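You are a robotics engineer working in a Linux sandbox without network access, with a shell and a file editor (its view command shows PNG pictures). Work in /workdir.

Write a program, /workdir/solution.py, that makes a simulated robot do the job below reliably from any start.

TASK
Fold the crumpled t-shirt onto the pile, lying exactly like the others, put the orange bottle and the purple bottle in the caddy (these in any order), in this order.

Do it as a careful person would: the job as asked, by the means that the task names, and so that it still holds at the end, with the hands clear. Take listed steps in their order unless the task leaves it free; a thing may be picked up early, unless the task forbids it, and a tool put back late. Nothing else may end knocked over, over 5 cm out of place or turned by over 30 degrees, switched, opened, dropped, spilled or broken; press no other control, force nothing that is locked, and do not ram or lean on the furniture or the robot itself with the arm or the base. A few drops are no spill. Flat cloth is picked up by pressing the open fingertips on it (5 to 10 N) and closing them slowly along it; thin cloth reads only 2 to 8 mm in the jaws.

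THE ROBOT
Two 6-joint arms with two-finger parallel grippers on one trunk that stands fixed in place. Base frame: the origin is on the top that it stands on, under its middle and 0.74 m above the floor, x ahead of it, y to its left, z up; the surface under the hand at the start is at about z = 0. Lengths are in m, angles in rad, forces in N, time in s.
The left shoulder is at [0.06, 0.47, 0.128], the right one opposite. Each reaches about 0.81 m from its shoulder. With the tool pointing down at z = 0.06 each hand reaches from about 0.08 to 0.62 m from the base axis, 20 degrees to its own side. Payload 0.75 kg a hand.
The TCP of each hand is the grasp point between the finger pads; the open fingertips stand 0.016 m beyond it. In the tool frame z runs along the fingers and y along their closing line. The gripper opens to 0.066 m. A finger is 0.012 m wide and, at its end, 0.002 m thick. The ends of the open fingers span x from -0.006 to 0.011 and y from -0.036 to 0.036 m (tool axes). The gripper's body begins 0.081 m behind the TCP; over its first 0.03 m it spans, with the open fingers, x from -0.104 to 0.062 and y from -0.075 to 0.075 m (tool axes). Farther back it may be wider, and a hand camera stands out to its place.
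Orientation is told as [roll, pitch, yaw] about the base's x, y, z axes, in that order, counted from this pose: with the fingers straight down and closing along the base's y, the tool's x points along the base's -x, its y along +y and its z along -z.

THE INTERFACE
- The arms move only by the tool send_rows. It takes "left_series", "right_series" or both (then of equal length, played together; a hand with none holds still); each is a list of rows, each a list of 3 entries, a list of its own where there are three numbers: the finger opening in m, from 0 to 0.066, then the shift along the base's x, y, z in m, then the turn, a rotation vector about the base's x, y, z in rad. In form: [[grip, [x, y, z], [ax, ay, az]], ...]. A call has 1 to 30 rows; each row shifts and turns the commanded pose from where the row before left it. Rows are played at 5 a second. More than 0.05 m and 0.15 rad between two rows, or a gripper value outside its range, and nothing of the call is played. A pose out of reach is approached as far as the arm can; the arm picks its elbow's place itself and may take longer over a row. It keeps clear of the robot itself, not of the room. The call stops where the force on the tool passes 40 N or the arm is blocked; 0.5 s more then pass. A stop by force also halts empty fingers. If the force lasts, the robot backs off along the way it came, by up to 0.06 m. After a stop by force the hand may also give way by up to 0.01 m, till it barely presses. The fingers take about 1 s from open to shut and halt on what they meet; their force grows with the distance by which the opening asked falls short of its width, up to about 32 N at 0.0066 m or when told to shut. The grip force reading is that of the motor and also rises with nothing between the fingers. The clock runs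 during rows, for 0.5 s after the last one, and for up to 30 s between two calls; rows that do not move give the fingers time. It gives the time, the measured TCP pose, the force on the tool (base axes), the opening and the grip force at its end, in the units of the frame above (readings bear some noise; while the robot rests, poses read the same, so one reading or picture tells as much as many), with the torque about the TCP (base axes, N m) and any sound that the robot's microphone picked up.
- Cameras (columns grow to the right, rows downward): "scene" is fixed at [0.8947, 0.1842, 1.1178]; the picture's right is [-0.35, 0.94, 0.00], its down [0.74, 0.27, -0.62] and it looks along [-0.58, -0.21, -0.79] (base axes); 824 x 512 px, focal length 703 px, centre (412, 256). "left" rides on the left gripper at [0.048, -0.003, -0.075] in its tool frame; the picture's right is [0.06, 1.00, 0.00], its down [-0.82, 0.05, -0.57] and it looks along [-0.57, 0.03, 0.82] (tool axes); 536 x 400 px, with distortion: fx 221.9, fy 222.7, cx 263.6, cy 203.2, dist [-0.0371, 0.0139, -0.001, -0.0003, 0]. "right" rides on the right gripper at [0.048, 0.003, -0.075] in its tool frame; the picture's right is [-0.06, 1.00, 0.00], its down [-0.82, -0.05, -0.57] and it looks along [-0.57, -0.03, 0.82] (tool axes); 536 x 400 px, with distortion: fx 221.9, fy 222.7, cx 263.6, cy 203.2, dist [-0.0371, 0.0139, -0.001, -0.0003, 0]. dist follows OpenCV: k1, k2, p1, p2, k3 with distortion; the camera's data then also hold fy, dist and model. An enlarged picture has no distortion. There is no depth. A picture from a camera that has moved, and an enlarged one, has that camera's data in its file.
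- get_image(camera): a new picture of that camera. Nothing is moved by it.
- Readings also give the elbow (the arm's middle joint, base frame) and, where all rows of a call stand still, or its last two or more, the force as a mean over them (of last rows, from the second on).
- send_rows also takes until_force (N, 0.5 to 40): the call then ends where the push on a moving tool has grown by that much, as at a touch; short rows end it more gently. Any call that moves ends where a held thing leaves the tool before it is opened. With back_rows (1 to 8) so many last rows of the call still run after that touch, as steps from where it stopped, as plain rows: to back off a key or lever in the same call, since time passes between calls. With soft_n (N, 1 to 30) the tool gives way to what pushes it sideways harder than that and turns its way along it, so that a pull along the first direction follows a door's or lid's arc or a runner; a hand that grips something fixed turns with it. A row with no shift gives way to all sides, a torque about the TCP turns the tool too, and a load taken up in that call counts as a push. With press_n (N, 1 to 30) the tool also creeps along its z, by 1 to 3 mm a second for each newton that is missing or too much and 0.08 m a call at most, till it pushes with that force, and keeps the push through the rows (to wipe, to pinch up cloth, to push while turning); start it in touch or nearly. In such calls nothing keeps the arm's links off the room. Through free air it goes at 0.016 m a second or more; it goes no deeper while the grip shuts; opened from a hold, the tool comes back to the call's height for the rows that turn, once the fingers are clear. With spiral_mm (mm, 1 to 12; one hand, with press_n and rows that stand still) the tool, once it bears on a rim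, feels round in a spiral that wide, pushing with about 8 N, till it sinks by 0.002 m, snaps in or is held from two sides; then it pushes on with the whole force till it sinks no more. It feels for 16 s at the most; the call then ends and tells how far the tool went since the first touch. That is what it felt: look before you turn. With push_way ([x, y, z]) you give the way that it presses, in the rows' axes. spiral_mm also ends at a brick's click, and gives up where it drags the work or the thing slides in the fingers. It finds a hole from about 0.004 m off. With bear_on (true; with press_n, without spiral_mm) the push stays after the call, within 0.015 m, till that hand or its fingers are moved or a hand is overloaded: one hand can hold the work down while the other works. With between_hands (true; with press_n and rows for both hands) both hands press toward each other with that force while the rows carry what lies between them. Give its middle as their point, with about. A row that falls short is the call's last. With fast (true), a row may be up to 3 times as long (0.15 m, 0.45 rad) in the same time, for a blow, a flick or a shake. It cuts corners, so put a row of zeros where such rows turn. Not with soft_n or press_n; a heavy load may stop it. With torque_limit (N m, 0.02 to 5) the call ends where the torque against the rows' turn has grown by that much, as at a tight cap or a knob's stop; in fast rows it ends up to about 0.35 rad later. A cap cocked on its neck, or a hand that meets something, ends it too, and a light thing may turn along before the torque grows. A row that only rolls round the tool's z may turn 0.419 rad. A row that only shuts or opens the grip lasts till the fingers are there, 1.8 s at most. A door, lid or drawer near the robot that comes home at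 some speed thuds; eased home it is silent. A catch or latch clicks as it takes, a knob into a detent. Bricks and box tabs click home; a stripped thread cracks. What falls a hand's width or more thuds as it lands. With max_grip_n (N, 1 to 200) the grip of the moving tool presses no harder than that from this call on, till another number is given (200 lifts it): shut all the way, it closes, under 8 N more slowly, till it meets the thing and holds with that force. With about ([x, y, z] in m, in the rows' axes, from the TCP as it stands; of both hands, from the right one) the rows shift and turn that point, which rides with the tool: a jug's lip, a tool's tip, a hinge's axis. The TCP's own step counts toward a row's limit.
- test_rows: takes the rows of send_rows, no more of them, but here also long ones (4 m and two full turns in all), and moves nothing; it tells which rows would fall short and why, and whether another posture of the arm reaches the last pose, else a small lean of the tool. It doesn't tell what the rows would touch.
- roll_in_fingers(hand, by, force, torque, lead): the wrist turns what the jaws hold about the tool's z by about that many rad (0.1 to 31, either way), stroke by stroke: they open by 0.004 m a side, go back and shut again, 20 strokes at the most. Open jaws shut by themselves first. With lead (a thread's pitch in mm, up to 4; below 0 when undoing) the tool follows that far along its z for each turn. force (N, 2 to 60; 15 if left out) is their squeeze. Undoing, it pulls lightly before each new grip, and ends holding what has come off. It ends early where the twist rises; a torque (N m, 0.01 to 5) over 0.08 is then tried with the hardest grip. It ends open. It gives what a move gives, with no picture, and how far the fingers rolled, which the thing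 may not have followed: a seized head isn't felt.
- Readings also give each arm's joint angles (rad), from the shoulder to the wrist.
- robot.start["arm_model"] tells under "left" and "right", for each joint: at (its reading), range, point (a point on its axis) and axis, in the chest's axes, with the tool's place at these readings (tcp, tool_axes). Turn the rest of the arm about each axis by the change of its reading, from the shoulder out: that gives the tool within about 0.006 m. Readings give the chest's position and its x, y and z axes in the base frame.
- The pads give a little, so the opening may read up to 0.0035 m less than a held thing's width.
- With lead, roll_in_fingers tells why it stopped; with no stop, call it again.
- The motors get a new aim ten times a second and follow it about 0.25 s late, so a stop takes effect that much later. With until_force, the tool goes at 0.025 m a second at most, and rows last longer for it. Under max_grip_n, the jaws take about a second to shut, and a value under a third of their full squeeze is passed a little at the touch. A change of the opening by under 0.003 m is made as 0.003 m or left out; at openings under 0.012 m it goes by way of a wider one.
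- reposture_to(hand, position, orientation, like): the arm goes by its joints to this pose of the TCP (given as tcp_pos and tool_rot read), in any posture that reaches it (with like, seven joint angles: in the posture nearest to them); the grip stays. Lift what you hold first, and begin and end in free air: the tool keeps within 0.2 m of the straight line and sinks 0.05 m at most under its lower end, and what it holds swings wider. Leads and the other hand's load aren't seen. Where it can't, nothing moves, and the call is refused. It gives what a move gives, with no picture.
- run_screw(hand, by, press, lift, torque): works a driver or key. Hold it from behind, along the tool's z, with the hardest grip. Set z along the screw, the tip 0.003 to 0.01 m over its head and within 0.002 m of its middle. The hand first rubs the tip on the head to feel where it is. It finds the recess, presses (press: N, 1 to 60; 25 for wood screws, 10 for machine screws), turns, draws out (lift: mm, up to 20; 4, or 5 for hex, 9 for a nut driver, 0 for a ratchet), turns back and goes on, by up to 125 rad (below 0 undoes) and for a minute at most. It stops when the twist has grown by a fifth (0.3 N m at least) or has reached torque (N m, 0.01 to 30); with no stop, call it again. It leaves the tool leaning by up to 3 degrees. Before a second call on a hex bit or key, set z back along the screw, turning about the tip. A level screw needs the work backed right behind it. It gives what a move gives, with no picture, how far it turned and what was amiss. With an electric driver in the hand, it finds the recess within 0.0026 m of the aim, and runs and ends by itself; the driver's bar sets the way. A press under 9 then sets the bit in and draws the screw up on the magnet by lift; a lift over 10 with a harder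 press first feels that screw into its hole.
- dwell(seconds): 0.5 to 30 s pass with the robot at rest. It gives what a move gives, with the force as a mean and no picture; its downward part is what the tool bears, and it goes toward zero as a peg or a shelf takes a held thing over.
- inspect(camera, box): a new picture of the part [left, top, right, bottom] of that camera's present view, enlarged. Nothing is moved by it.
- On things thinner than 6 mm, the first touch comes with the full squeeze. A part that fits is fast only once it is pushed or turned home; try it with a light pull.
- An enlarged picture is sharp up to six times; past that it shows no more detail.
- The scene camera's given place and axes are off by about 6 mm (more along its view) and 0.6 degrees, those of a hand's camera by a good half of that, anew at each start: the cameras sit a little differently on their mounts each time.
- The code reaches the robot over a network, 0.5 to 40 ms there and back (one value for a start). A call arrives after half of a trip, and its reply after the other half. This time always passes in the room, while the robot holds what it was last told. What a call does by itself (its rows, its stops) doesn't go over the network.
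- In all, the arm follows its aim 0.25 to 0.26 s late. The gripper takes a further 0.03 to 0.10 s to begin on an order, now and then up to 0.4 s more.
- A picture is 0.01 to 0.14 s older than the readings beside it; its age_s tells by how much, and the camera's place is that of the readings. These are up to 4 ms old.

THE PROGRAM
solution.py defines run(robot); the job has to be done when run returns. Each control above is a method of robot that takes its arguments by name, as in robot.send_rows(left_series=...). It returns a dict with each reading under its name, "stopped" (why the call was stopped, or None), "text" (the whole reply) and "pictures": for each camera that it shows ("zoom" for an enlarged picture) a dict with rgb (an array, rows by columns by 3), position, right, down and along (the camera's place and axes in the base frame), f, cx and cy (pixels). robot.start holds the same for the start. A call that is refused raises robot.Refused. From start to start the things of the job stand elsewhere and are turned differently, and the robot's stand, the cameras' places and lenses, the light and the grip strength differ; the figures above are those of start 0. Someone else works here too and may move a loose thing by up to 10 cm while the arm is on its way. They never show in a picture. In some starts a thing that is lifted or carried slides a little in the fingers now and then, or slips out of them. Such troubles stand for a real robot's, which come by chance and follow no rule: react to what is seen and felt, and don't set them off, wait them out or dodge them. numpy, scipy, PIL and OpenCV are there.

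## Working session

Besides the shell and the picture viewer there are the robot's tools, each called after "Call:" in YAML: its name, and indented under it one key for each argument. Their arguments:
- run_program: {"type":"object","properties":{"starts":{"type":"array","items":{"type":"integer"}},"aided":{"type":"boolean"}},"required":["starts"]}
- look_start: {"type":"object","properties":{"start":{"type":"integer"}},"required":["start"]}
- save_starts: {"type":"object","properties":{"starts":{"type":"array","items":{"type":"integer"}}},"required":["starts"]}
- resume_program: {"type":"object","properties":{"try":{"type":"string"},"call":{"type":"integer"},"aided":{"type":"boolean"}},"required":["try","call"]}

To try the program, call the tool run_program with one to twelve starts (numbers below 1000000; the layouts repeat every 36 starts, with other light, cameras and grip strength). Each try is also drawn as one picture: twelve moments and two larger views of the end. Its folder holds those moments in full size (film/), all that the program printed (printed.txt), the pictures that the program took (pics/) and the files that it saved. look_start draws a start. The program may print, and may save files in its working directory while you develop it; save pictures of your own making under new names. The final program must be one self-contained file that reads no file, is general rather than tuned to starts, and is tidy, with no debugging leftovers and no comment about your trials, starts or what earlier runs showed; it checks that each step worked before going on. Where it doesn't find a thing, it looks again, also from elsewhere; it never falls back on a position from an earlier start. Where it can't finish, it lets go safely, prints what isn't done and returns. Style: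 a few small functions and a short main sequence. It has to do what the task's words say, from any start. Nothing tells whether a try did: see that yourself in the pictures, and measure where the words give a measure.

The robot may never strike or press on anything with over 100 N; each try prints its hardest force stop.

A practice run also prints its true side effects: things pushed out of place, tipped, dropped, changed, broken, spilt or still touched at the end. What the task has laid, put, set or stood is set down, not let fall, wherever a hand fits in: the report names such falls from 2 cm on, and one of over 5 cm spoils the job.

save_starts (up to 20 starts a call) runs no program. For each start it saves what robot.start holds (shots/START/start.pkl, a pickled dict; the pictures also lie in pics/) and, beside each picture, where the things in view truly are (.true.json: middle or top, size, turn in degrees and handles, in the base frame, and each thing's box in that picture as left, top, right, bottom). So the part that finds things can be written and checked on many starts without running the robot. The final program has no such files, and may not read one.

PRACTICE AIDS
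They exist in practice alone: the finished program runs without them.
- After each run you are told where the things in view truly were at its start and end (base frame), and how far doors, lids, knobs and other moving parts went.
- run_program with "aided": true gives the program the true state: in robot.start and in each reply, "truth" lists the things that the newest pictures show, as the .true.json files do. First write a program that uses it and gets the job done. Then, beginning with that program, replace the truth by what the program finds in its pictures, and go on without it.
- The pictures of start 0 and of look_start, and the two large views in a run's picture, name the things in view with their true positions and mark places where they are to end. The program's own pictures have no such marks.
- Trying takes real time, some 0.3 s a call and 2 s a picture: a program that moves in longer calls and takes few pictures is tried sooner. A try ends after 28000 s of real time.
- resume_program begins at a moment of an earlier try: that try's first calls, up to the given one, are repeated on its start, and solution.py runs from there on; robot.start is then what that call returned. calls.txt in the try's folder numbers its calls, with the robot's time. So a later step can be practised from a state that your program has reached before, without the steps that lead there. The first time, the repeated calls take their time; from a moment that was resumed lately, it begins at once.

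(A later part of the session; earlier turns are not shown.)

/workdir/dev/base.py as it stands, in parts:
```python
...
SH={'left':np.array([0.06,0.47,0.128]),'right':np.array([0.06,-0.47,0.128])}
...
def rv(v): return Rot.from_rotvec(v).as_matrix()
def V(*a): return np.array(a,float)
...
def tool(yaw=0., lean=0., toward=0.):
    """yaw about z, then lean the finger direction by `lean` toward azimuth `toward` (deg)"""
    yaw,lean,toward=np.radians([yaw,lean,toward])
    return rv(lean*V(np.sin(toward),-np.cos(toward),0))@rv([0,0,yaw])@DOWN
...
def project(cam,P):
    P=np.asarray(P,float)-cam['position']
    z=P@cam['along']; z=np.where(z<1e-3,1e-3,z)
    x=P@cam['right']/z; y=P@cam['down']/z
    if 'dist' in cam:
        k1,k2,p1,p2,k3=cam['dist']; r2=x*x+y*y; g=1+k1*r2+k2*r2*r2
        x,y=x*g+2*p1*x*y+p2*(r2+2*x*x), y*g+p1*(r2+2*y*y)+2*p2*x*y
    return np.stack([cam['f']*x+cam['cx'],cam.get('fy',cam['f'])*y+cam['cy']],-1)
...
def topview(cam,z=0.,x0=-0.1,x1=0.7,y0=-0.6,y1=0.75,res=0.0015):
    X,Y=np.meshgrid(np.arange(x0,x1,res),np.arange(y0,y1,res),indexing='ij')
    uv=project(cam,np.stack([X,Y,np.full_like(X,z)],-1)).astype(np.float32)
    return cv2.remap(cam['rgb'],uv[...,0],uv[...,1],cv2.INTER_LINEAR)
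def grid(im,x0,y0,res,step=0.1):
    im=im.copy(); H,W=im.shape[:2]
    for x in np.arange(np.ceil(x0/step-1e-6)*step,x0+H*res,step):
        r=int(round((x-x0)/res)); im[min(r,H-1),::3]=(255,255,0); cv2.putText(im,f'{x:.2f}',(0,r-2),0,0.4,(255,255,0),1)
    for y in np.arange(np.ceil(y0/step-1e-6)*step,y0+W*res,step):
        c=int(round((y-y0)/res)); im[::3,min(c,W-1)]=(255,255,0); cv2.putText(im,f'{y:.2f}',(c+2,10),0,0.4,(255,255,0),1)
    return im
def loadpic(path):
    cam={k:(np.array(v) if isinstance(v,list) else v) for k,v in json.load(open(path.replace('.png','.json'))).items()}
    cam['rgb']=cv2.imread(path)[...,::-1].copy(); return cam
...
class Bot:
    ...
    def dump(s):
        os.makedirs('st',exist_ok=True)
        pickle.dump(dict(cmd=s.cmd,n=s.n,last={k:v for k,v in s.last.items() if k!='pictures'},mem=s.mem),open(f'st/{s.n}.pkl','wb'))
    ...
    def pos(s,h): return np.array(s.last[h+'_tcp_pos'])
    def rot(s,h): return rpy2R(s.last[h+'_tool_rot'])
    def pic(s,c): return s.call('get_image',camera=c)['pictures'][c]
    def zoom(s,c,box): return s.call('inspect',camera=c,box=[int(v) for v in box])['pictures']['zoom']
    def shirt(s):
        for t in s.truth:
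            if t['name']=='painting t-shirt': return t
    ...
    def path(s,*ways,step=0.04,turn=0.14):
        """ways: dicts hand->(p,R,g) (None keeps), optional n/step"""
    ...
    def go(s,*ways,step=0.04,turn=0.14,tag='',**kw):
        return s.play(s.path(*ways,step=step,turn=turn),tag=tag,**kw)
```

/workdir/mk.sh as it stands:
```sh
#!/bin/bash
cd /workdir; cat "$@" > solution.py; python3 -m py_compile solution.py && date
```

View /workdir/view/tops.png

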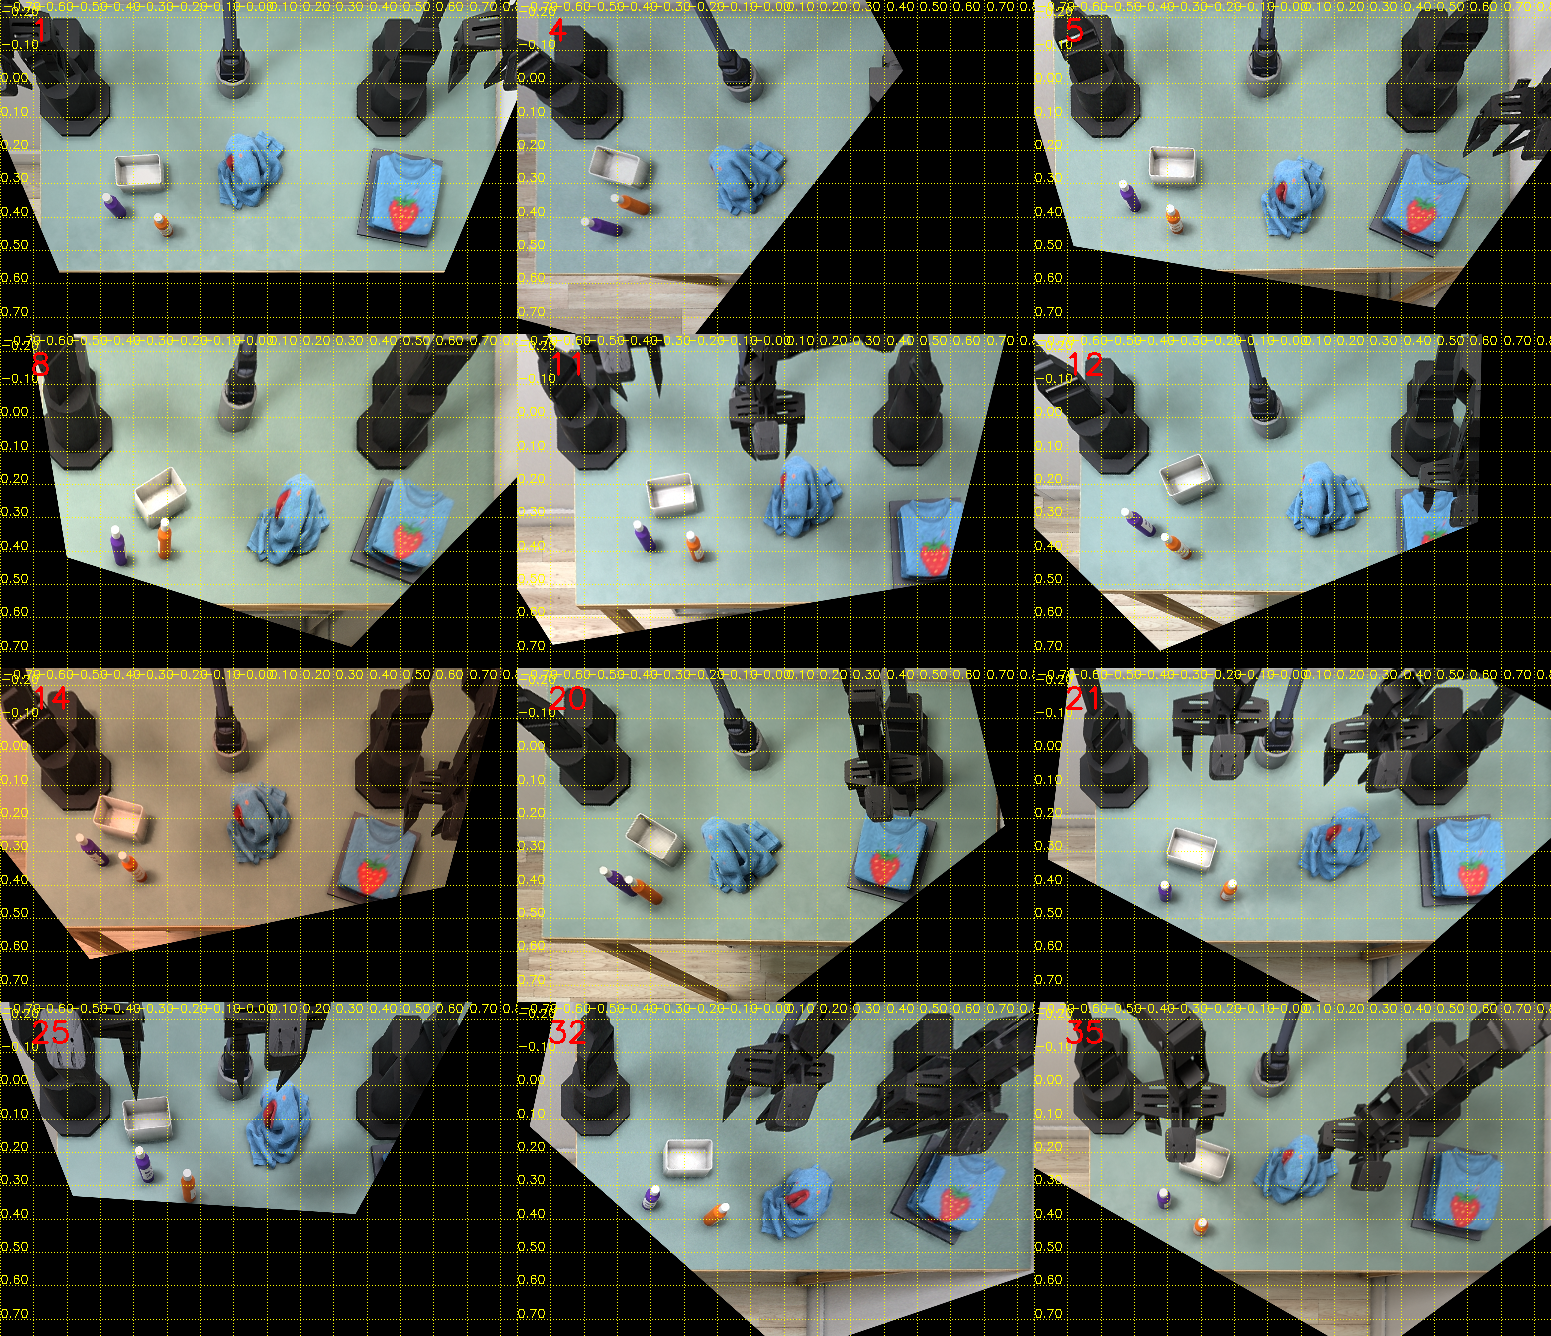

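Call:
run_program:
  starts: [1]
  aided: true

```text
start 1: the program ran to its end; ended at 12 s after 18 calls; force stops 0; side effects: paint shirt is still touched; picture: runs/005_start1/film.png
truly, at the start (base frame, m): painting t-shirt middle [0.272, 0.044, 0.032], its own corners (two of the hem, then the upper outer ends) [[0.349, 0.064, 0.001], [0.279, 0.042, 0.001], [0.205, 0.133, 0.001], [0.341, -0.021, 0.001]], the middle of its top edge [0.185, 0.051, 0.005], 20% lying open; orange bottle middle [0.444, -0.199, 0.044], turned 108.0 degrees; paint caddy top [0.286, -0.271, 0.004], turned -86.0 degrees; purple bottle middle [0.389, -0.338, 0.044], turned -79.0 degrees; folded t-shirt middle [0.35, 0.497, 0.039], turned 80.0 degrees; folded t-shirt middle [0.342, 0.503, 0.018], turned 79.0 degrees; shirt board middle [0.345, 0.495, 0.004], turned 79.0 degrees; caddy middle [0.286, -0.271, 0.02], turned -86.0 degrees
truly, at the end (base frame, m): painting t-shirt middle [0.272, 0.044, 0.031], its own corners (two of the hem, then the upper outer ends) [[0.349, 0.064, 0.001], [0.279, 0.042, 0.001], [0.207, 0.126, 0.0], [0.341, -0.02, 0.001]], the middle of its top edge [0.185, 0.05, 0.006], 20% lying open; orange bottle middle [0.444, -0.199, 0.044], turned 108.0 degrees; paint caddy top [0.286, -0.271, 0.004], turned -86.0 degrees; purple bottle middle [0.389, -0.338, 0.044], turned -79.0 degrees; caddy middle [0.286, -0.271, 0.02], turned -86.0 degrees; folded t-shirt middle [0.342, 0.503, 0.018], turned 79.0 degrees; shirt board middle [0.345, 0.495, 0.004], turned 79.0 degrees; folded t-shirt middle [0.35, 0.497, 0.039], turned 80.0 degrees
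: [[0.381, 0.014, 0.004], [0.202, 0.152, 0.009], [0.165, 0.069, 0.002], [0.361, -0.04, 0.003]], 'top_z': 0.111, 'own_corners': [[0.349, 0.064, 0.001], [0.279, 0.042, 0.001], [0.205, 0.133, 0.001], [0.341, -0.021, 0.001]], 'lies_open': 0.2, 'neck': [0.185, 0.051, 0.005]}, {'name': 'orange bottle', 'centre': [0.444, -0.199, 0.044], 'size': [0.038, 0.038, 0.088], 'yaw': 108.0, 'tilt': 0, 'foot_top_z': [0.0, 0.088]}, {'name': 'paint caddy', 'top': [0.286, -0.271, 0.004], 'size': [0.124, 0.079], 'yaw': -86.0}, {'name': 'purple bottle', 'centre': [0.389, -0.338, 0.044], 'size': [0.038, 0.038, 0.088], 'yaw': -79.0, 'tilt': 0, 'foot_top_z': [0.0, 0.088]}, {'name': 'folded t-shirt', 'centre': [0.35, 0.497, 0.039], 'size': [0.189, 0.229, 0.021], 'yaw': 80.0, 'tilt': 0, 'foot_top_z': [0.029, 0.05]}, {'name': 'folded t-shirt', 'centre': [0.342, 0.503, 0.018], 'size': [0.189, 0.229, 0.021], 'yaw': 79.0, 'tilt': 0, 'foot_top_z': [0.006, 0.03]}, {'name': 'shirt board', 'centre': [0.345, 0.495, 0.004], 'size': [0.21, 0.26, 0.008], 'yaw': 79.0, 'tilt': 0, 'foot_top_z': [0.0, 0.008]}, {'name': 'caddy', 'centre': [0.286, -0.271, 0.02], 'size': [0.13, 0.085, 0.04], 'yaw': -86.0, 'tilt': 0, 'foot_top_z': [0.0, 0.04]}]
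[5] over t=5.3 w=6 | l [0.1941 0.1469 0.1474] e[-1  5 -3] F[-1.1, 2.9, -1.2] g0.0403/0.1 | r [ 0.3433 -0.0773  0.1641] e[-5 -5 -6] F[-3.2, -4.2, -0.5] g0.04/0.2 
[6] near t=6.6 w=8 | l [0.1952 0.1136 0.0523] e[0 2 2] F[-0.8, -0.8, 1.6] g0.0403/0.0 | r [ 0.3447 -0.0264  0.0491] e[-3 -4 -1] F[-1.5, -0.8, -0.2] g0.04/0.0 
[10] down t=7.7 w=14 | l [0.1952 0.1131 0.0318] e[0 1 2] F[0.8, -1.2, 2.2] g0.0403/0.0 | r [ 0.3462 -0.0239  0.032 ] e[-2 -2  2] F[0.6, 0.7, 1.9] g0.04/0.2 
[11] down t=8.6 w=18 | l [0.1949 0.1137 0.0266] e[0 2 2] F[0.3, 0.2, 2.4] g0.0403/0.2 | r [ 0.3463 -0.0236  0.0259] e[-2 -2  1] F[0.5, 1.6, 1.5] g0.04/0.0 
[12] down t=9.6 w=23 | l [0.1951 0.1132 0.0213] e[0 1 1] F[0.5, -1.1, 1.6] g0.0403/0.0 | r [ 0.3462 -0.0238  0.0227] e[-2 -2  3] F[-0.5, 0.4, 8.3] g0.04/0.0 
[13] down t=10.5 w=30 | l [0.1956 0.1122 0.0196] e[1 0 5] F[-0.3, -0.1, 7.8] g0.04/0.1 | r [ 0.3461 -0.0235  0.0227] e[-2 -2  8] F[-2.6, -3.4, 17.0] g0.0407/2.5 
[14] down t=11.4 w=36 | l [0.1965 0.1098 0.019 ] e[ 2 -2  9] F[0.2, 1.8, 15.8] g0.04/0.1 | r [ 0.3461 -0.0233  0.0227] e[-2 -1 13] F[-6.0, -7.9, 21.8] g0.041/3.6 
[15] down t=12.4 w=42 | l [0.1971 0.1076 0.0187] e[ 2 -4 14] F[-1.0, 3.0, 23.7] g0.04/0.1 | r [ 0.346  -0.0229  0.0224] e[-2 -1 17] F[-8.9, -12.8, 30.5] g0.0418/4.4
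```

```bash
cd /workdir; cut -c1-260 runs/005_start1/printed.txt | head -5; ls runs/005_start1/pics/*.png; cat > dev/mont.py <<'E'
import sys, cv2, numpy as np
def mont(ims,out,cols=3,w=536,labels=None):
    t=[]
    for i,im in enumerate(ims):
        lab=labels[i] if labels else ''
        if isinstance(im,str): lab=lab or '/'.join(im.split('/')[-3::2]); im=cv2.imread(im)
        im=cv2.resize(im,(w,int(round(im.shape[0]*w/im.shape[1]))),interpolation=cv2.INTER_AREA)
        cv2.putText(im,lab,(4,im.shape[0]-6),0,0.45,(0,0,255),1); t.append(im)
    rows=[]
    for k in range(0,len(t),cols):
        r=t[k:k+cols]; h=max(i.shape[0] for i in r)
        r=[np.pad(i,((0,h-i.shape[0]),(0,0),(0,0))) for i in r]+[np.zeros((h,w,3),np.uint8)]*(cols-len(r))
        rows.append(np.hstack(r))
    cv2.imwrite(out,np.vstack(rows))
if __name__=='__main__':
    mont(sys.argv[3:],'/workdir/view/m.png',int(sys.argv[1]),int(sys.argv[2]))
E
python3 dev/mont.py 3 500 $(ls runs/005_start1/pics/*.png | tail -6)
```

```text
[1] a t=1.6 w=1 | l [0.2993 0.3007 0.2515] e[-1  1  2] F[0.5, -1.1, 0.6] g0.0659/0.0 | r [ 0.3131 -0.3292  0.3369] e[0 0 0] F[0.3, -0.5, -0.4] g0.0659/0.0 
[2] zero t=2.4 w=2 | l [0.2997 0.3003 0.2512] e[0 0 1] F[1.5, 0.3, 0.9] g0.0659/0.0 | r [ 0.3131 -0.3292  0.3369] e[0 0 0] F[0.3, -0.7, -0.7] g0.0659/0.0 
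[3] zero t=3.1 w=3 | l [0.2996 0.3004 0.251 ] e[0 0 1] F[1.0, 0.2, 0.8] g0.0659/0.0 | r [ 0.3131 -0.3292  0.3369] e[0 0 0] F[-0.3, 0.2, -0.6] g0.0659/0.0 
[{'name': 'painting t-shirt', 'centre': [0.272, 0.044, 0.032], 'corners': [[0.381, 0.014, 0.004], [0.202, 0.152, 0.009], [0.165, 0.069, 0.002], [0.361, -0.04, 0.003]], 'top_z': 0.111, 'own_corners': [[0.349, 0.064, 0.001], [0.279, 0.042, 0.001], [0.205, 0.133,
[5] over t=5.3 w=6 | l [0.1941 0.1469 0.1474] e[-1  5 -3] F[-1.1, 2.9, -1.2] g0.0403/0.1 | r [ 0.3433 -0.0773  0.1641] e[-5 -5 -6] F[-3.2, -4.2, -0.5] g0.04/0.2 
runs/005_start1/pics/000_left.png
runs/005_start1/pics/000_right.png
runs/005_start1/pics/000_scene.png
runs/005_start1/pics/004_left.png
runs/005_start1/pics/008_left.png
runs/005_start1/pics/009_right.png
runs/005_start1/pics/010_scene.png
runs/005_start1/pics/018_left.png
runs/005_start1/pics/019_right.png
runs/005_start1/pics/020_scene.png
```

View /workdir/view/m.png

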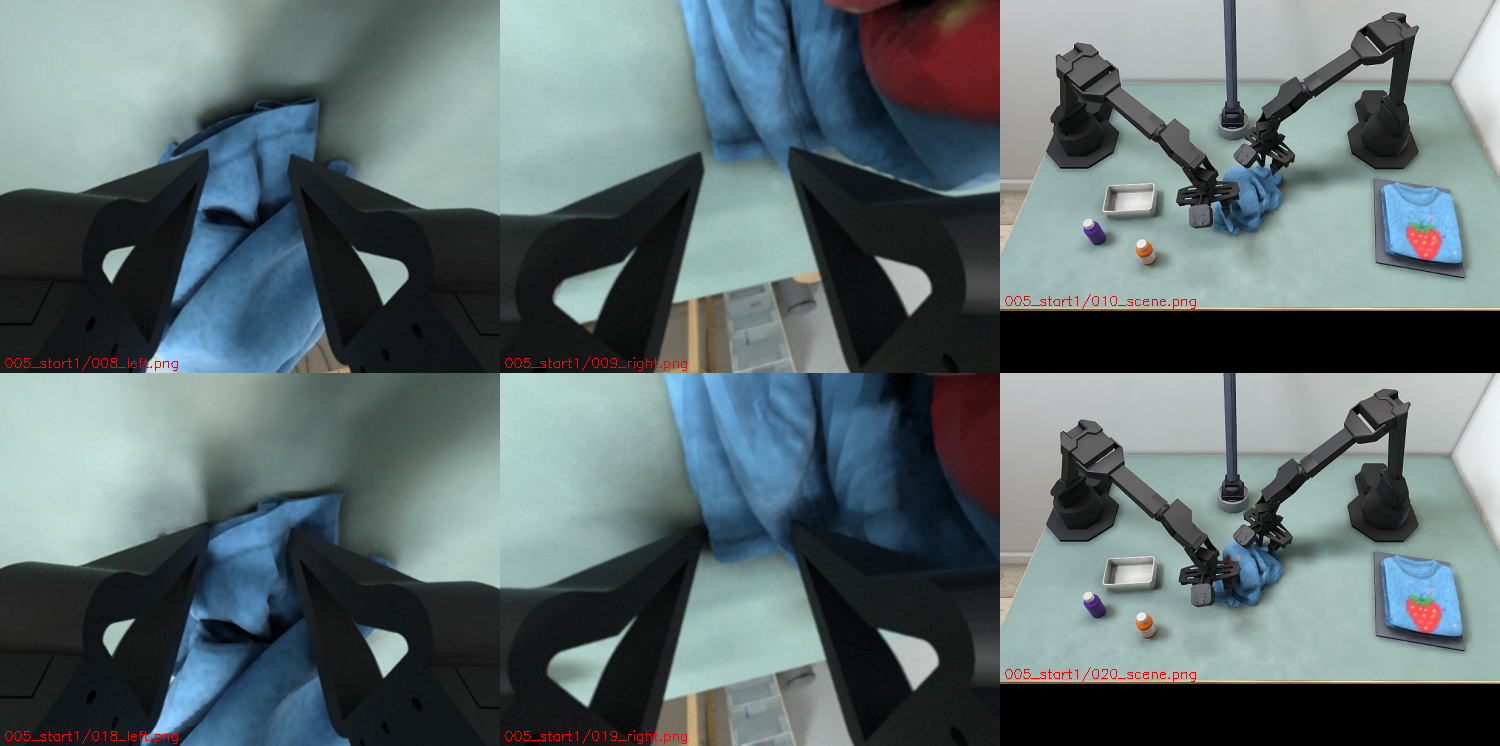

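```bash
cd /workdir; cat >> dev/base.py <<'E'
    def tr(s,tag=''):
        t=s.shirt(); print('   truth',tag,'c',t['centre'],'own',t['own_corners'],'neck',t['neck'],'top',t['top_z'],'open',t['lies_open'],'corners',t['corners'],{k:v for k,v in t.items() if k not in('name','centre','own_corners','neck','top_z','lies_open','corners')},flush=True)
    def see(s,tag=''):
        p=s.pic('scene'); s.tr(tag); return p
def st(run,n): return f'/workdir/runs/{run}/st/{n}.pkl'
E
cat > dev/e2.py <<'E'
def run(robot):
    b=Bot(robot,st('005_start1',13))
    b.go({'right':(b.cmd['right'][0]+V(0,0,0.004),)})
    b.go({'left':(None,None,0.),'right':(None,None,0.),'n':8},{'n':3},tag='close')
    b.go({'left':(b.cmd['left'][0]+V(0,0,0.06),),'right':(b.cmd['right'][0]+V(0,0,0.06),)},tag='up')
    b.see(); b.pic('left'); b.pic('right')
    b.go({'left':(V(0.25,0.24,0.18),tool(-30)),'right':(V(0.32,-0.10,0.18),tool(0,15,60))},tag='spread')
    b.see()
    b.go({'left':(V(0.28,0.30,0.33),tool(-20,30,-30)),'right':(V(0.28,-0.12,0.33),tool(20,30,45))},tag='spread')
    b.see()
    b.go({'left':(V(0.3,0.32,0.48),tool(-20,70,-30)),'right':(V(0.3,-0.14,0.48),tool(20,70,45))},tag='spread')
    b.see()
E
./mk.sh dev/base.py dev/e2.py
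```

```text
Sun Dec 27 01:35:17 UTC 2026
```

Call:
resume_program:
  try: "005_start1"
  call: 13
  aided: true

```text
start 1: the program ran to its end; ended at 24 s after 12 calls; force stops 0; side effects: paint shirt is still touched; picture: runs/006_start1/film.png
truly, at the start (base frame, m): painting t-shirt middle [0.272, 0.044, 0.032], its own corners (two of the hem, then the upper outer ends) [[0.349, 0.064, 0.001], [0.279, 0.042, 0.001], [0.205, 0.133, 0.001], [0.341, -0.021, 0.001]], the middle of its top edge [0.185, 0.051, 0.005], 20% lying open; orange bottle middle [0.444, -0.199, 0.044], turned 108.0 degrees; paint caddy top [0.286, -0.271, 0.004], turned -86.0 degrees; purple bottle middle [0.389, -0.338, 0.044], turned -79.0 degrees; folded t-shirt middle [0.35, 0.497, 0.039], turned 80.0 degrees; folded t-shirt middle [0.342, 0.503, 0.018], turned 79.0 degrees; shirt board middle [0.345, 0.495, 0.004], turned 79.0 degrees; caddy middle [0.286, -0.271, 0.02], turned -86.0 degrees
truly, at the end (base frame, m): painting t-shirt middle [0.315, 0.092, 0.399], its own corners (two of the hem, then the upper outer ends) [[0.334, -0.03, 0.211], [0.348, 0.236, 0.238], [0.319, 0.292, 0.459], [0.304, -0.119, 0.454]], the middle of its top edge [0.293, 0.106, 0.372], 16% lying open; orange bottle middle [0.444, -0.199, 0.044], turned 108.0 degrees; paint caddy top [0.286, -0.271, 0.004], turned -86.0 degrees; purple bottle middle [0.389, -0.338, 0.044], turned -79.0 degrees
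[14]  t=11.2 w=9 | l [0.1955 0.112  0.0195] e[1 0 5] F[0.8, 0.6, 9.1] g0.04/0.0 | r [ 0.3461 -0.0236  0.0225] e[-2 -2  3] F[-2.8, -4.7, 13.3] g0.0403/1.9 
[15] close t=17.6 w=100 | l [0.1966 0.1116 0.0191] e[2 0 4] F[1.9, -1.2, 12.4] g0.004/24.8 | r [ 0.3466 -0.0223  0.0217] e[-1  0  3] F[-1.7, -2.3, 7.6] g0.0032/24.8 
[16] up t=18.5 w=110 | l [0.1935 0.1183 0.0639] e[ -2   6 -11] F[-0.5, -0.5, -2.4] g0.004/25.5 | r [ 0.3435 -0.0273  0.0596] e[ -4  -5 -19] F[-1.2, 0.5, -3.4] g0.0032/25.0 
   truth  c [0.271, 0.043, 0.035] own [[0.35, 0.061, 0.001], [0.279, 0.044, 0.001], [0.184, 0.116, 0.034], [0.337, -0.029, 0.043]] neck [0.182, 0.052, 0.005] top 0.106 open 0.2 corners [[0.381, -0.019, 0.015], [0.26, 0.15, 0.004], [0.155, 0.065, 0.002], [0.291, -0.051, 0.036]] {}
[20] spread t=20.2 w=131 | l [0.2489 0.2393 0.1761] e[-1 -1 -4] F[0.6, -1.2, -2.0] g0.004/24.8 | r [ 0.3198 -0.0971  0.1732] e[ 0  3 -7] F[3.4, 5.6, -0.2] g0.0032/25.2 
   truth  c [0.292, 0.075, 0.096] own [[0.35, 0.062, 0.002], [0.279, 0.142, 0.001], [0.242, 0.238, 0.146], [0.313, -0.098, 0.157]] neck [0.242, 0.072, 0.027] top 0.18 open 0.23 corners [[0.353, -0.102, 0.126], [0.263, 0.252, 0.145], [0.233, 0.255, 0.144], [0.269, -0.089, 0.123]] {}
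[22] spread t=21.8 w=144 | l [0.2767 0.2949 0.3235] e[-3 -5 -7] F[-0.5, -3.2, -2.4] g0.004/25.4 | r [ 0.2784 -0.1153  0.3174] e[ -2   5 -13] F[1.0, 2.7, -3.0] g0.0032/25.2 
   truth  c [0.287, 0.085, 0.232] own [[0.283, -0.036, 0.038], [0.325, 0.241, 0.07], [0.283, 0.286, 0.297], [0.277, -0.117, 0.298]] neck [0.256, 0.098, 0.207] top 0.335 open 0.16 corners [[0.302, 0.303, 0.299], [0.267, 0.3, 0.313], [0.254, -0.12, 0.289], [0.302, -0.114, 0.272]] {}
[24] spread t=23.8 w=159 | l [0.3005 0.3099 0.4727] e[  1 -10  -7] F[0.5, -7.0, -1.2] g0.004/24.7 | r [ 0.2952 -0.1265  0.4721] e[-5 14 -8] F[1.9, 10.0, 4.7] g0.0032/25.0 
   truth  c [0.315, 0.091, 0.399] own [[0.334, -0.03, 0.21], [0.348, 0.236, 0.238], [0.319, 0.292, 0.459], [0.304, -0.119, 0.454]] neck [0.293, 0.106, 0.372] top 0.496 open 0.16 corners [[0.338, -0.113, 0.446], [0.332, 0.314, 0.467], [0.291, 0.307, 0.465], [0.289, -0.124, 0.451]] {}
```

```bash
cd /workdir; ls runs/006_start1/pics/*.png; python3 dev/mont.py 2 800 runs/006_start1/pics/*scene.png
```

```text
runs/006_start1/pics/021_scene.png
runs/006_start1/pics/022_left.png
runs/006_start1/pics/023_right.png
runs/006_start1/pics/025_scene.png
runs/006_start1/pics/027_scene.png
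runs/006_start1/pics/029_scene.png
```

View /workdir/view/m.png

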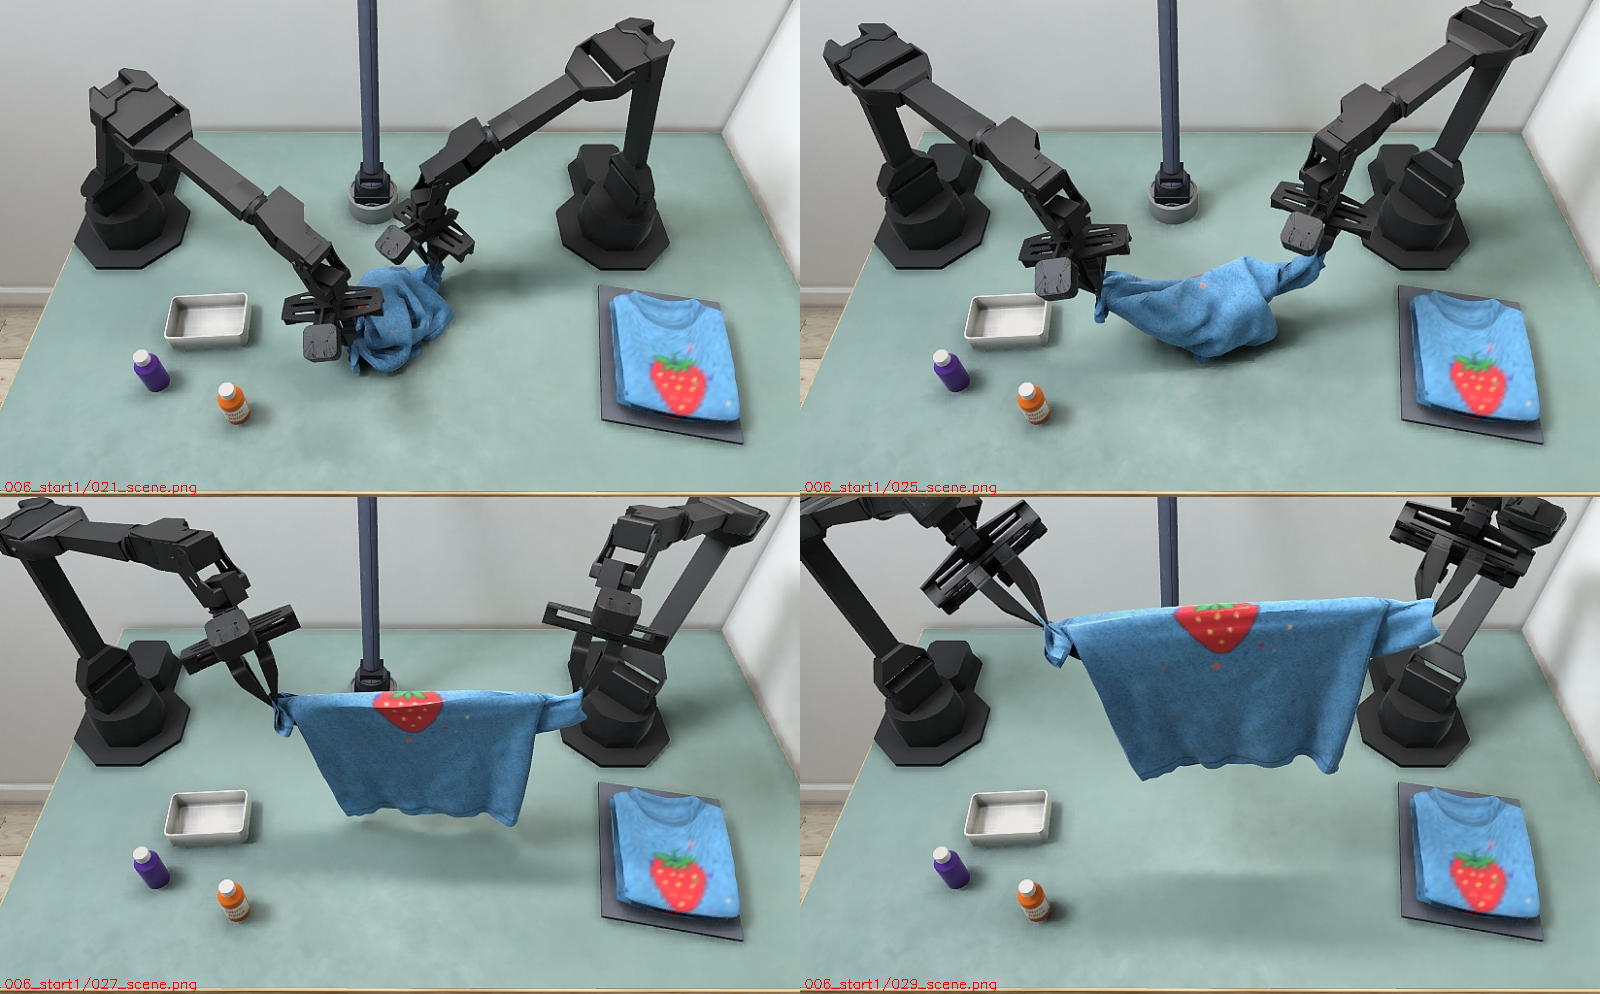

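```bash
cd /workdir; cat > dev/e3.py <<'E'
def run(robot):
    b=Bot(robot,st('006_start1',22))
    yc=0.08; w=0.215
    def both(x,z,lean=0,ww=w): return {'left':(V(x,yc+ww,z),tool(-20,0)),'right':(V(x,yc-ww,z),tool(0,lean,45))}
    b.go(both(0.12,0.31,15),tag='back',step=0.03)
    b.go({**both(0.12,0.29,10),'n':3},both(0.2,0.2,10),both(0.33,0.09,10),both(0.41,0.03,10),step=0.025,tag='lay')
    b.see()
    b.go({'left':(None,None,0.03),'right':(None,None,0.03)},tag='open')
    b.go(both(0.41,0.12,10,w+0.02),{'left':(V(0.25,0.5,0.25),),'right':(V(0.25,-0.35,0.25),tool())},tag='away')
    b.see()
    b.zoom('scene',[230,200,600,500])
E
./mk.sh dev/base.py dev/e3.py
```

```text
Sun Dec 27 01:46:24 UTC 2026
```

Call:
resume_program:
  try: "006_start1"
  call: 22
  aided: true

```text
start 1: the program ran to its end; ended at 32 s after 7 calls; force stops 0; side effects: none; picture: runs/007_start1/film.png
truly, at the start (base frame, m): painting t-shirt middle [0.272, 0.044, 0.032], its own corners (two of the hem, then the upper outer ends) [[0.349, 0.064, 0.001], [0.279, 0.042, 0.001], [0.205, 0.133, 0.001], [0.341, -0.021, 0.001]], the middle of its top edge [0.185, 0.051, 0.005], 20% lying open; orange bottle middle [0.444, -0.199, 0.044], turned 108.0 degrees; paint caddy top [0.286, -0.271, 0.004], turned -86.0 degrees; purple bottle middle [0.389, -0.338, 0.044], turned -79.0 degrees; folded t-shirt middle [0.35, 0.497, 0.039], turned 80.0 degrees; folded t-shirt middle [0.342, 0.503, 0.018], turned 79.0 degrees; shirt board middle [0.345, 0.495, 0.004], turned 79.0 degrees; caddy middle [0.286, -0.271, 0.02], turned -86.0 degrees
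truly, at the end (base frame, m): painting t-shirt middle [0.335, 0.085, 0.007], its own corners (two of the hem, then the upper outer ends) [[0.157, -0.051, 0.002], [0.176, 0.219, 0.002], [0.417, 0.31, 0.013], [0.388, -0.13, 0.012]], the middle of its top edge [0.288, 0.098, 0.006], 64% lying open; orange bottle middle [0.444, -0.199, 0.044], turned 108.0 degrees; paint caddy top [0.286, -0.271, 0.004], turned -86.0 degrees; purple bottle middle [0.389, -0.338, 0.044], turned -79.0 degrees; folded t-shirt middle [0.35, 0.497, 0.039], turned 80.0 degrees; folded t-shirt middle [0.342, 0.503, 0.018], turned 79.0 degrees; caddy middle [0.286, -0.271, 0.02], turned -86.0 degrees; shirt board middle [0.345, 0.495, 0.004], turned 79.0 degrees
[23] back t=23.5 w=23 | l [0.1197 0.2946 0.3104] e[0 0 0] F[-0.6, -1.9, -3.9] g0.004/25.0 | r [ 0.1196 -0.1294  0.3075] e[ 0  6 -3] F[0.8, 8.8, 1.8] g0.0032/25.2 
[24] lay t=27.9 w=64 | l [0.4007 0.2877 0.0297] e[-9 -7  0] F[-4.6, -2.1, 0.8] g0.004/25.4 | r [ 0.3982 -0.1315  0.0295] e[-12   4  -1] F[-3.9, 0.7, 1.1] g0.0032/24.6 
   truth  c [0.332, 0.073, 0.009] own [[0.148, -0.05, 0.002], [0.183, 0.217, 0.002], [0.388, 0.283, 0.01], [0.391, -0.133, 0.013]] neck [0.296, 0.088, 0.017] top 0.041 open 0.6 corners [[0.419, 0.28, 0.015], [0.178, 0.228, 0.002], [0.147, -0.053, 0.012], [0.409, -0.134, 0.019]] {}
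[26] open t=29.1 w=75 | l [0.4055 0.2958 0.0293] e[-4  1 -1] F[-2.6, 0.1, 1.1] g0.0299/0.1 | r [ 0.4052 -0.1381  0.0287] e[-5 -3 -1] F[-2.3, -2.4, 2.0] g0.0302/0.1 
[27] away t=31.8 w=87 | l [0.249  0.4997 0.2464] e[-1  0 -4] F[-0.2, 0.2, -2.6] g0.0299/0.1 | r [ 0.2508 -0.3475  0.2505] e[1 3 1] F[2.9, 2.7, 1.7] g0.0302/0.0 
   truth  c [0.335, 0.085, 0.007] own [[0.157, -0.051, 0.002], [0.176, 0.219, 0.002], [0.417, 0.31, 0.013], [0.388, -0.13, 0.012]] neck [0.288, 0.098, 0.006] top 0.035 open 0.64 corners [[0.429, 0.318, 0.002], [0.171, 0.23, 0.002], [0.156, -0.054, 0.012], [0.399, -0.148, 0.013]] {}
```

```bash
cd /workdir; cat runs/006_start1/calls.txt | tail -15 | tr '\n' ';'; R=$(ls -d runs/* | tail -1); python3 dev/mont.py 2 800 $(ls $R/pics/*scene.png | tail -2) $R/pics/*zoom.png
```

```text
11 8.6 s send_rows;12 9.6 s send_rows;13 10.5 s send_rows;14 11.2 s send_rows;15 17.6 s send_rows;16 18.5 s send_rows;17 18.6 s get_image;18 18.6 s get_image;19 18.7 s get_image;20 20.2 s send_rows;21 20.2 s get_image;22 21.8 s send_rows;23 21.8 s get_image;24 23.8 s send_rows;25 23.8 s get_image;
```

View /workdir/view/m.png

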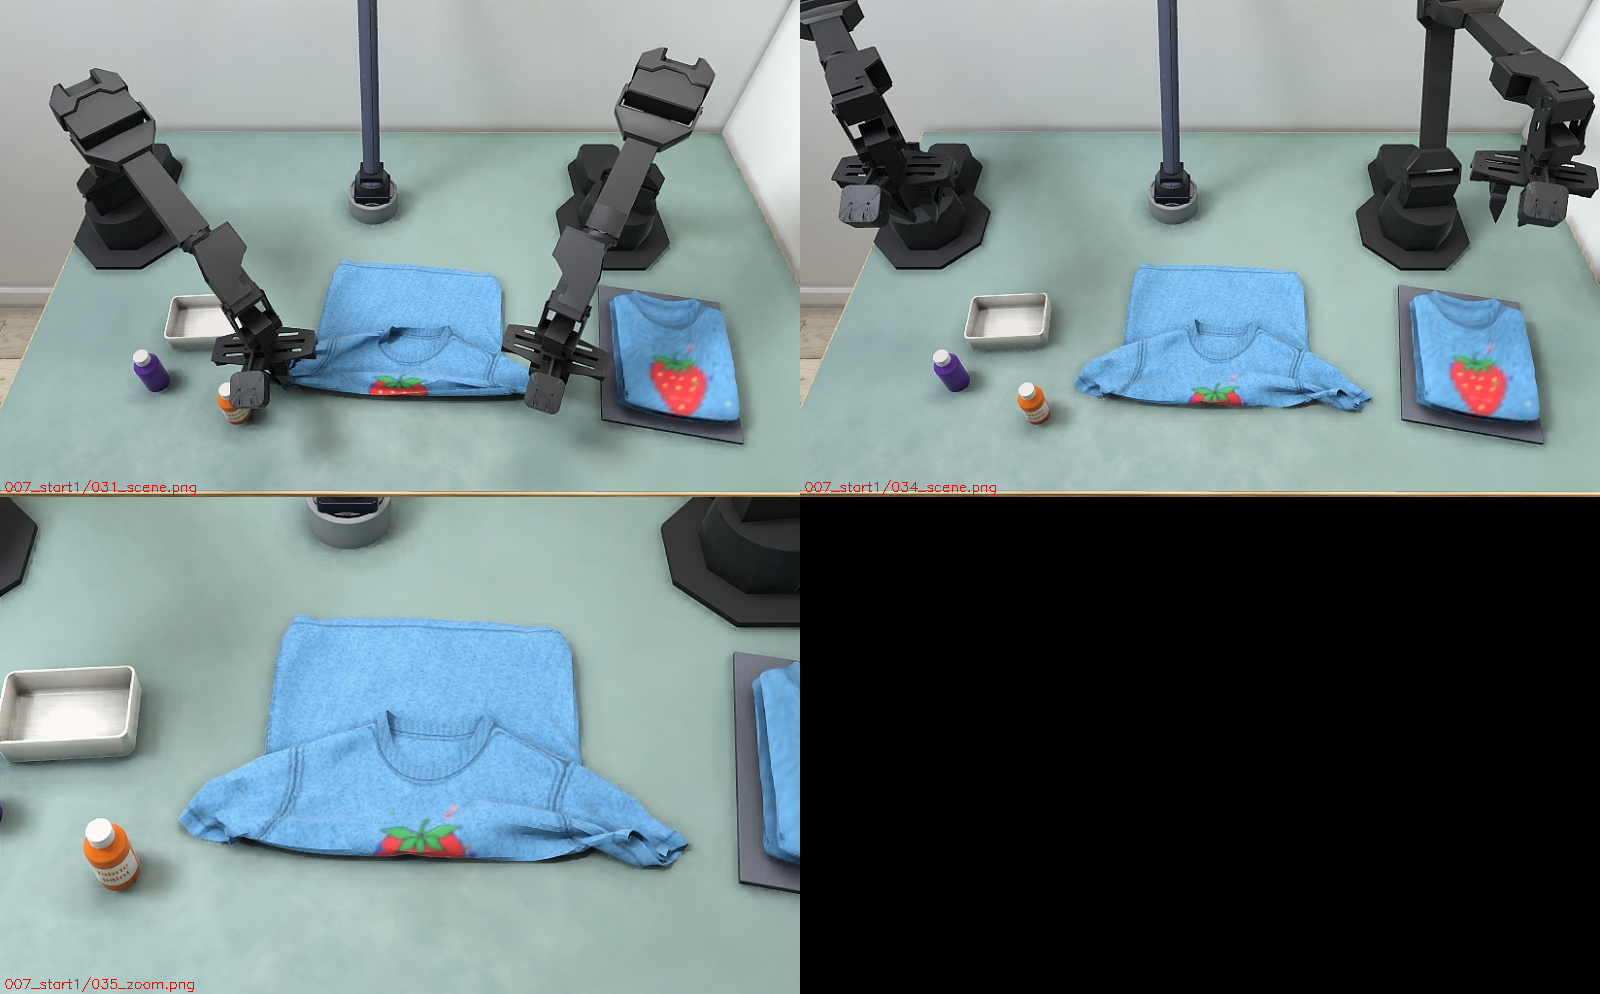

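```bash
cd /workdir; cat > dev/top.py <<'E'
import sys; sys.path.insert(0,'/workdir/dev')
from base import *
from mont import mont
import argparse
ap=argparse.ArgumentParser(); ap.add_argument('f',nargs='+'); ap.add_argument('-z',type=float,default=0.004); ap.add_argument('-b',default='0.05,0.6,-0.2,0.4'); ap.add_argument('-r',type=float,default=0.0008); ap.add_argument('-c',type=int,default=2)
a=ap.parse_args(); x0,x1,y0,y1=map(float,a.b.split(','))
ims=[grid(topview(loadpic(f),a.z,x0,x1,y0,y1,a.r),x0,y0,a.r,0.05)[...,::-1].copy() for f in a.f]
mont(ims,'/workdir/view/m.png',min(a.c,len(ims)),ims[0].shape[1],['/'.join(f.split('/')[-3::2]) for f in a.f])
E
python3 dev/top.py runs/007_start1/pics/035_zoom.png
```

```text
(no output)
```

View /workdir/view/m.png

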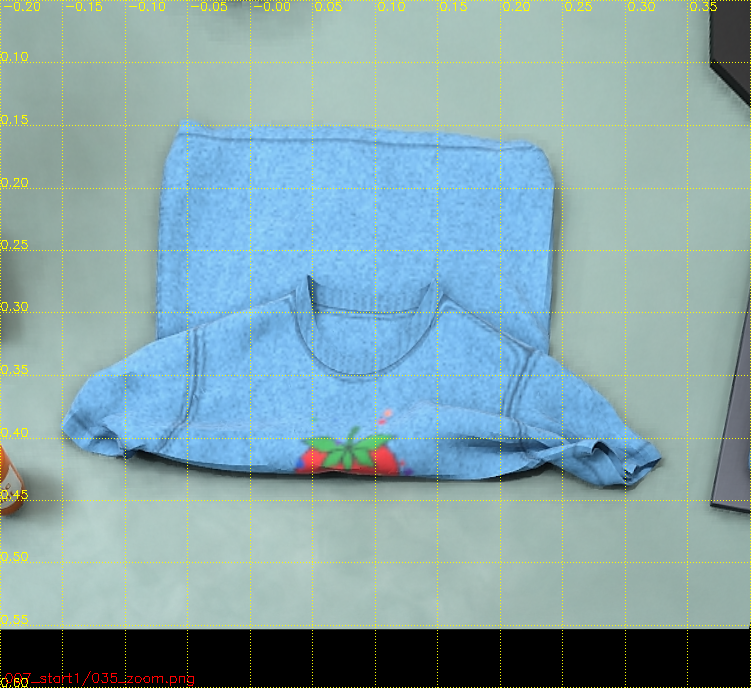

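```bash
cd /workdir; cat > dev/camerr.py <<'E'
import sys; sys.path.insert(0,'/workdir/dev')
from base import *
from scipy.optimize import least_squares
def corners(t):
    s=np.array(t['size'])/2; a=np.radians(t['yaw']); R=rv([0,0,a])
    return np.array([R@(s*[i,j,k]) for i in(-1,1) for j in(-1,1) for k in(-1,1)])+t['centre']
def cyl(t):
    a=np.linspace(0,2*np.pi,24); c=np.array(t['centre'])
    return np.vstack([np.c_[c[0]+r*np.cos(a),c[1]+r*np.sin(a),np.full(24,z)] for r,z in((0.019,0),(0.019,0.062),(0.011,0.088))])
for cam in ('scene','right','left'):
  for i in range(0,24):
    c=loadpic(f'shots/{i}/pics/000_{cam}.png'); T=[t for t in json.load(open(f'shots/{i}/pics/000_{cam}.true.json'))['things'] if 'box' in t and 'size' in t]
    T=[t for t in T if t['name'] in('orange bottle','purple bottle','caddy','shirt board') and min(t['box'])>0 and t['box'][2]<c['rgb'].shape[1] and t['box'][3]<c['rgb'].shape[0]]
    if len(T)<2: continue
    def res(p):
        R=rv(p[:3]); d=dict(c,right=R@c['right'],down=R@c['down'],along=R@c['along']); o=[]
        for t in T:
            uv=project(d,cyl(t) if 'bottle' in t['name'] else corners(t)); b=np.array(t['box'])
            o+=list((uv.min(0)+uv.max(0))/2-(b[:2]+b[2:])/2)
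        return np.array(o)
    s=least_squares(res,np.zeros(3))
    print(cam,i,len(T),'deg',np.degrees(s.x).round(1),'rms0',np.sqrt(np.mean(res(np.zeros(3))**2)).round(1),'rms',np.sqrt(np.mean(s.fun**2)).round(1))
E
python3 dev/camerr.py
```

```text
scene 0 3 deg [-0.3  0.3 -0.3] rms0 3.4 rms 0.3
scene 1 4 deg [ 0.  -0.   0.1] rms0 0.6 rms 0.3
scene 2 3 deg [-0.4 -0.2 -0.3] rms0 1.5 rms 0.7
scene 3 3 deg [-0.4  0.3  0.1] rms0 4.2 rms 0.7
scene 4 3 deg [ 0.4  0.  -0.5] rms0 5.3 rms 0.3
scene 5 4 deg [ 0.1 -0.2 -0.9] rms0 5.6 rms 0.6
scene 6 3 deg [ 0.3 -0.2 -0.1] rms0 3.3 rms 0.3
scene 7 3 deg [-0.7  0.5 -0.1] rms0 7.7 rms 0.4
scene 8 3 deg [-0.8 -0.1 -0.3] rms0 3.1 rms 0.5
scene 9 3 deg [-0.4 -0.5 -0.5] rms0 2.7 rms 0.6
scene 10 3 deg [-0.1 -0.6  0.1] rms0 4.7 rms 0.4
scene 11 3 deg [-0.3 -0.3 -0.3] rms0 1.6 rms 0.2
scene 12 3 deg [-0.2  0.5  0.4] rms0 4.0 rms 0.3
scene 13 3 deg [-0.5  0.1 -0.3] rms0 4.2 rms 0.4
scene 14 3 deg [-0.1  0.5 -0.3] rms0 5.1 rms 0.4
scene 15 3 deg [ 0.7  0.  -0.1] rms0 5.6 rms 0.2
scene 16 3 deg [-0.2 -0.3 -0.1] rms0 1.2 rms 0.7
scene 17 3 deg [-0.2  0.3 -0.2] rms0 2.9 rms 0.3
scene 18 3 deg [-0.4 -0.9 -0.2] rms0 6.5 rms 0.7
scene 19 3 deg [-0.2  0.2 -0.2] rms0 2.8 rms 0.3
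scene 20 3 deg [-0.   0.1  0.2] rms0 1.2 rms 0.3
scene 21 3 deg [-0.8  0.5 -0.1] rms0 6.5 rms 0.5
scene 22 3 deg [-0.2  0.1  0.1] rms0 2.0 rms 0.2
scene 23 3 deg [-0.5 -0.4 -0.4] rms0 3.1 rms 0.2
right 0 2 deg [-2.8  1.8  2.7] rms0 6.9 rms 5.2
right 1 3 deg [-0.6  1.   2.4] rms0 5.1 rms 1.8
right 2 2 deg [-2.  -3.7 -4.9] rms0 18.1 rms 0.5
right 3 2 deg [ 4.  -1.2 -0.3] rms0 14.3 rms 0.7
right 4 3 deg [ 0.7 -1.5 -3.9] rms0 4.9 rms 0.1
right 5 3 deg [ 0.3 -2.1 -1.3] rms0 7.9 rms 0.7
right 6 2 deg [0.  0.8 1.3] rms0 3.1 rms 0.0
right 7 2 deg [ 2.4  0.8 -1.6] rms0 4.7 rms 0.1
right 8 3 deg [ 1.1  1.6 -0.1] rms0 6.3 rms 1.7
right 9 2 deg [-4.8 -2.3  5.7] rms0 8.9 rms 0.0
right 10 3 deg [ 1.1 -1.4  5.3] rms0 10.6 rms 0.3
right 11 3 deg [ 0.6 -1.4  5.5] rms0 9.6 rms 1.7
right 12 2 deg [-4.6 -1.2  1.8] rms0 12.4 rms 0.0
right 13 2 deg [ 1.6 -1.4  1.1] rms0 6.6 rms 0.2
right 14 2 deg [-1.9 -0.3  3.5] rms0 3.9 rms 0.4
right 15 2 deg [ 3.8 -1.  -2.6] rms0 7.8 rms 0.3
right 16 2 deg [-3.6 -3.9 -0.1] rms0 15.0 rms 0.6
right 17 3 deg [1.9 2.4 1.8] rms0 11.5 rms 0.9
right 18 3 deg [1.1 1.8 1.1] rms0 7.7 rms 0.4
right 19 2 deg [ 0.5 -1.5 -3. ] rms0 6.2 rms 0.8
right 20 2 deg [-3.8 -0.3 -1.7] rms0 14.8 rms 0.5
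right 21 3 deg [-2.5  0.5  1.7] rms0 5.1 rms 0.2
right 22 2 deg [-1.3 -3.4  4.5] rms0 11.6 rms 0.4
right 23 2 deg [-1.9 -0.5 -2.4] rms0 8.2 rms 0.2
left 7 2 deg [-4.   1.   1.1] rms0 15.9 rms 0.5
```

```bash
cd /workdir; cat > dev/e4.py <<'E'
def run(robot):
    b=Bot(robot); out=[]
    L=[((0.3,0.47,0.3),0,0,0),((0.3,0.3,0.3),0,0,0),((0.35,0.35,0.2),-30,0,0),((0.3,0.45,0.15),0,0,0),((0.25,0.3,0.15),30,0,0),((0.2,0.25,0.2),-45,10,-60),
       ((0.35,0.2,0.25),0,20,-45),((0.45,0.25,0.15),0,10,0),((0.45,0.4,0.2),0,0,0),((0.4,0.4,0.3),40,10,0),((0.3,0.3,0.35),-60,20,-60),((0.25,0.35,0.25),-20,-15,0),((0.3,0.47,0.3),0,0,0),((0.35,0.5,0.12),0,25,0)]
    for p,yaw,lean,to in L:
        m={'left':(V(*p),tool(yaw,lean,to)),'right':(V(p[0],-p[1],p[2]+0.02),tool(-yaw,lean,-to))}
        b.go(m,{'n':2},step=0.05)
        for h in SH:
            c=b.pic(h); out.append(dict(h=h,cam=c,p=b.pos(h),R=b.rot(h),q=b.last[h+'_joint angles']))
    pickle.dump((out,robot.start['arm_model'],robot.start['truth']),open('views.pkl','wb'))
    if abs(robot.start['truth'][0]['centre'][0]-0.272)<0.002:
        b.go({'left':(V(0.36,0.36,0.1),tool(90),0.0)},{'left':(V(0.36,0.36,0.0205),)},{'n':2})
        b.go({'left':(V(0.36,0.40,0.0205),)},step=0.005,until_force=10)
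        b.go({'left':(V(0.36,0.36,0.1),)})
E
./mk.sh dev/base.py dev/e4.py
```

```text
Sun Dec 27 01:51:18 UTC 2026
```

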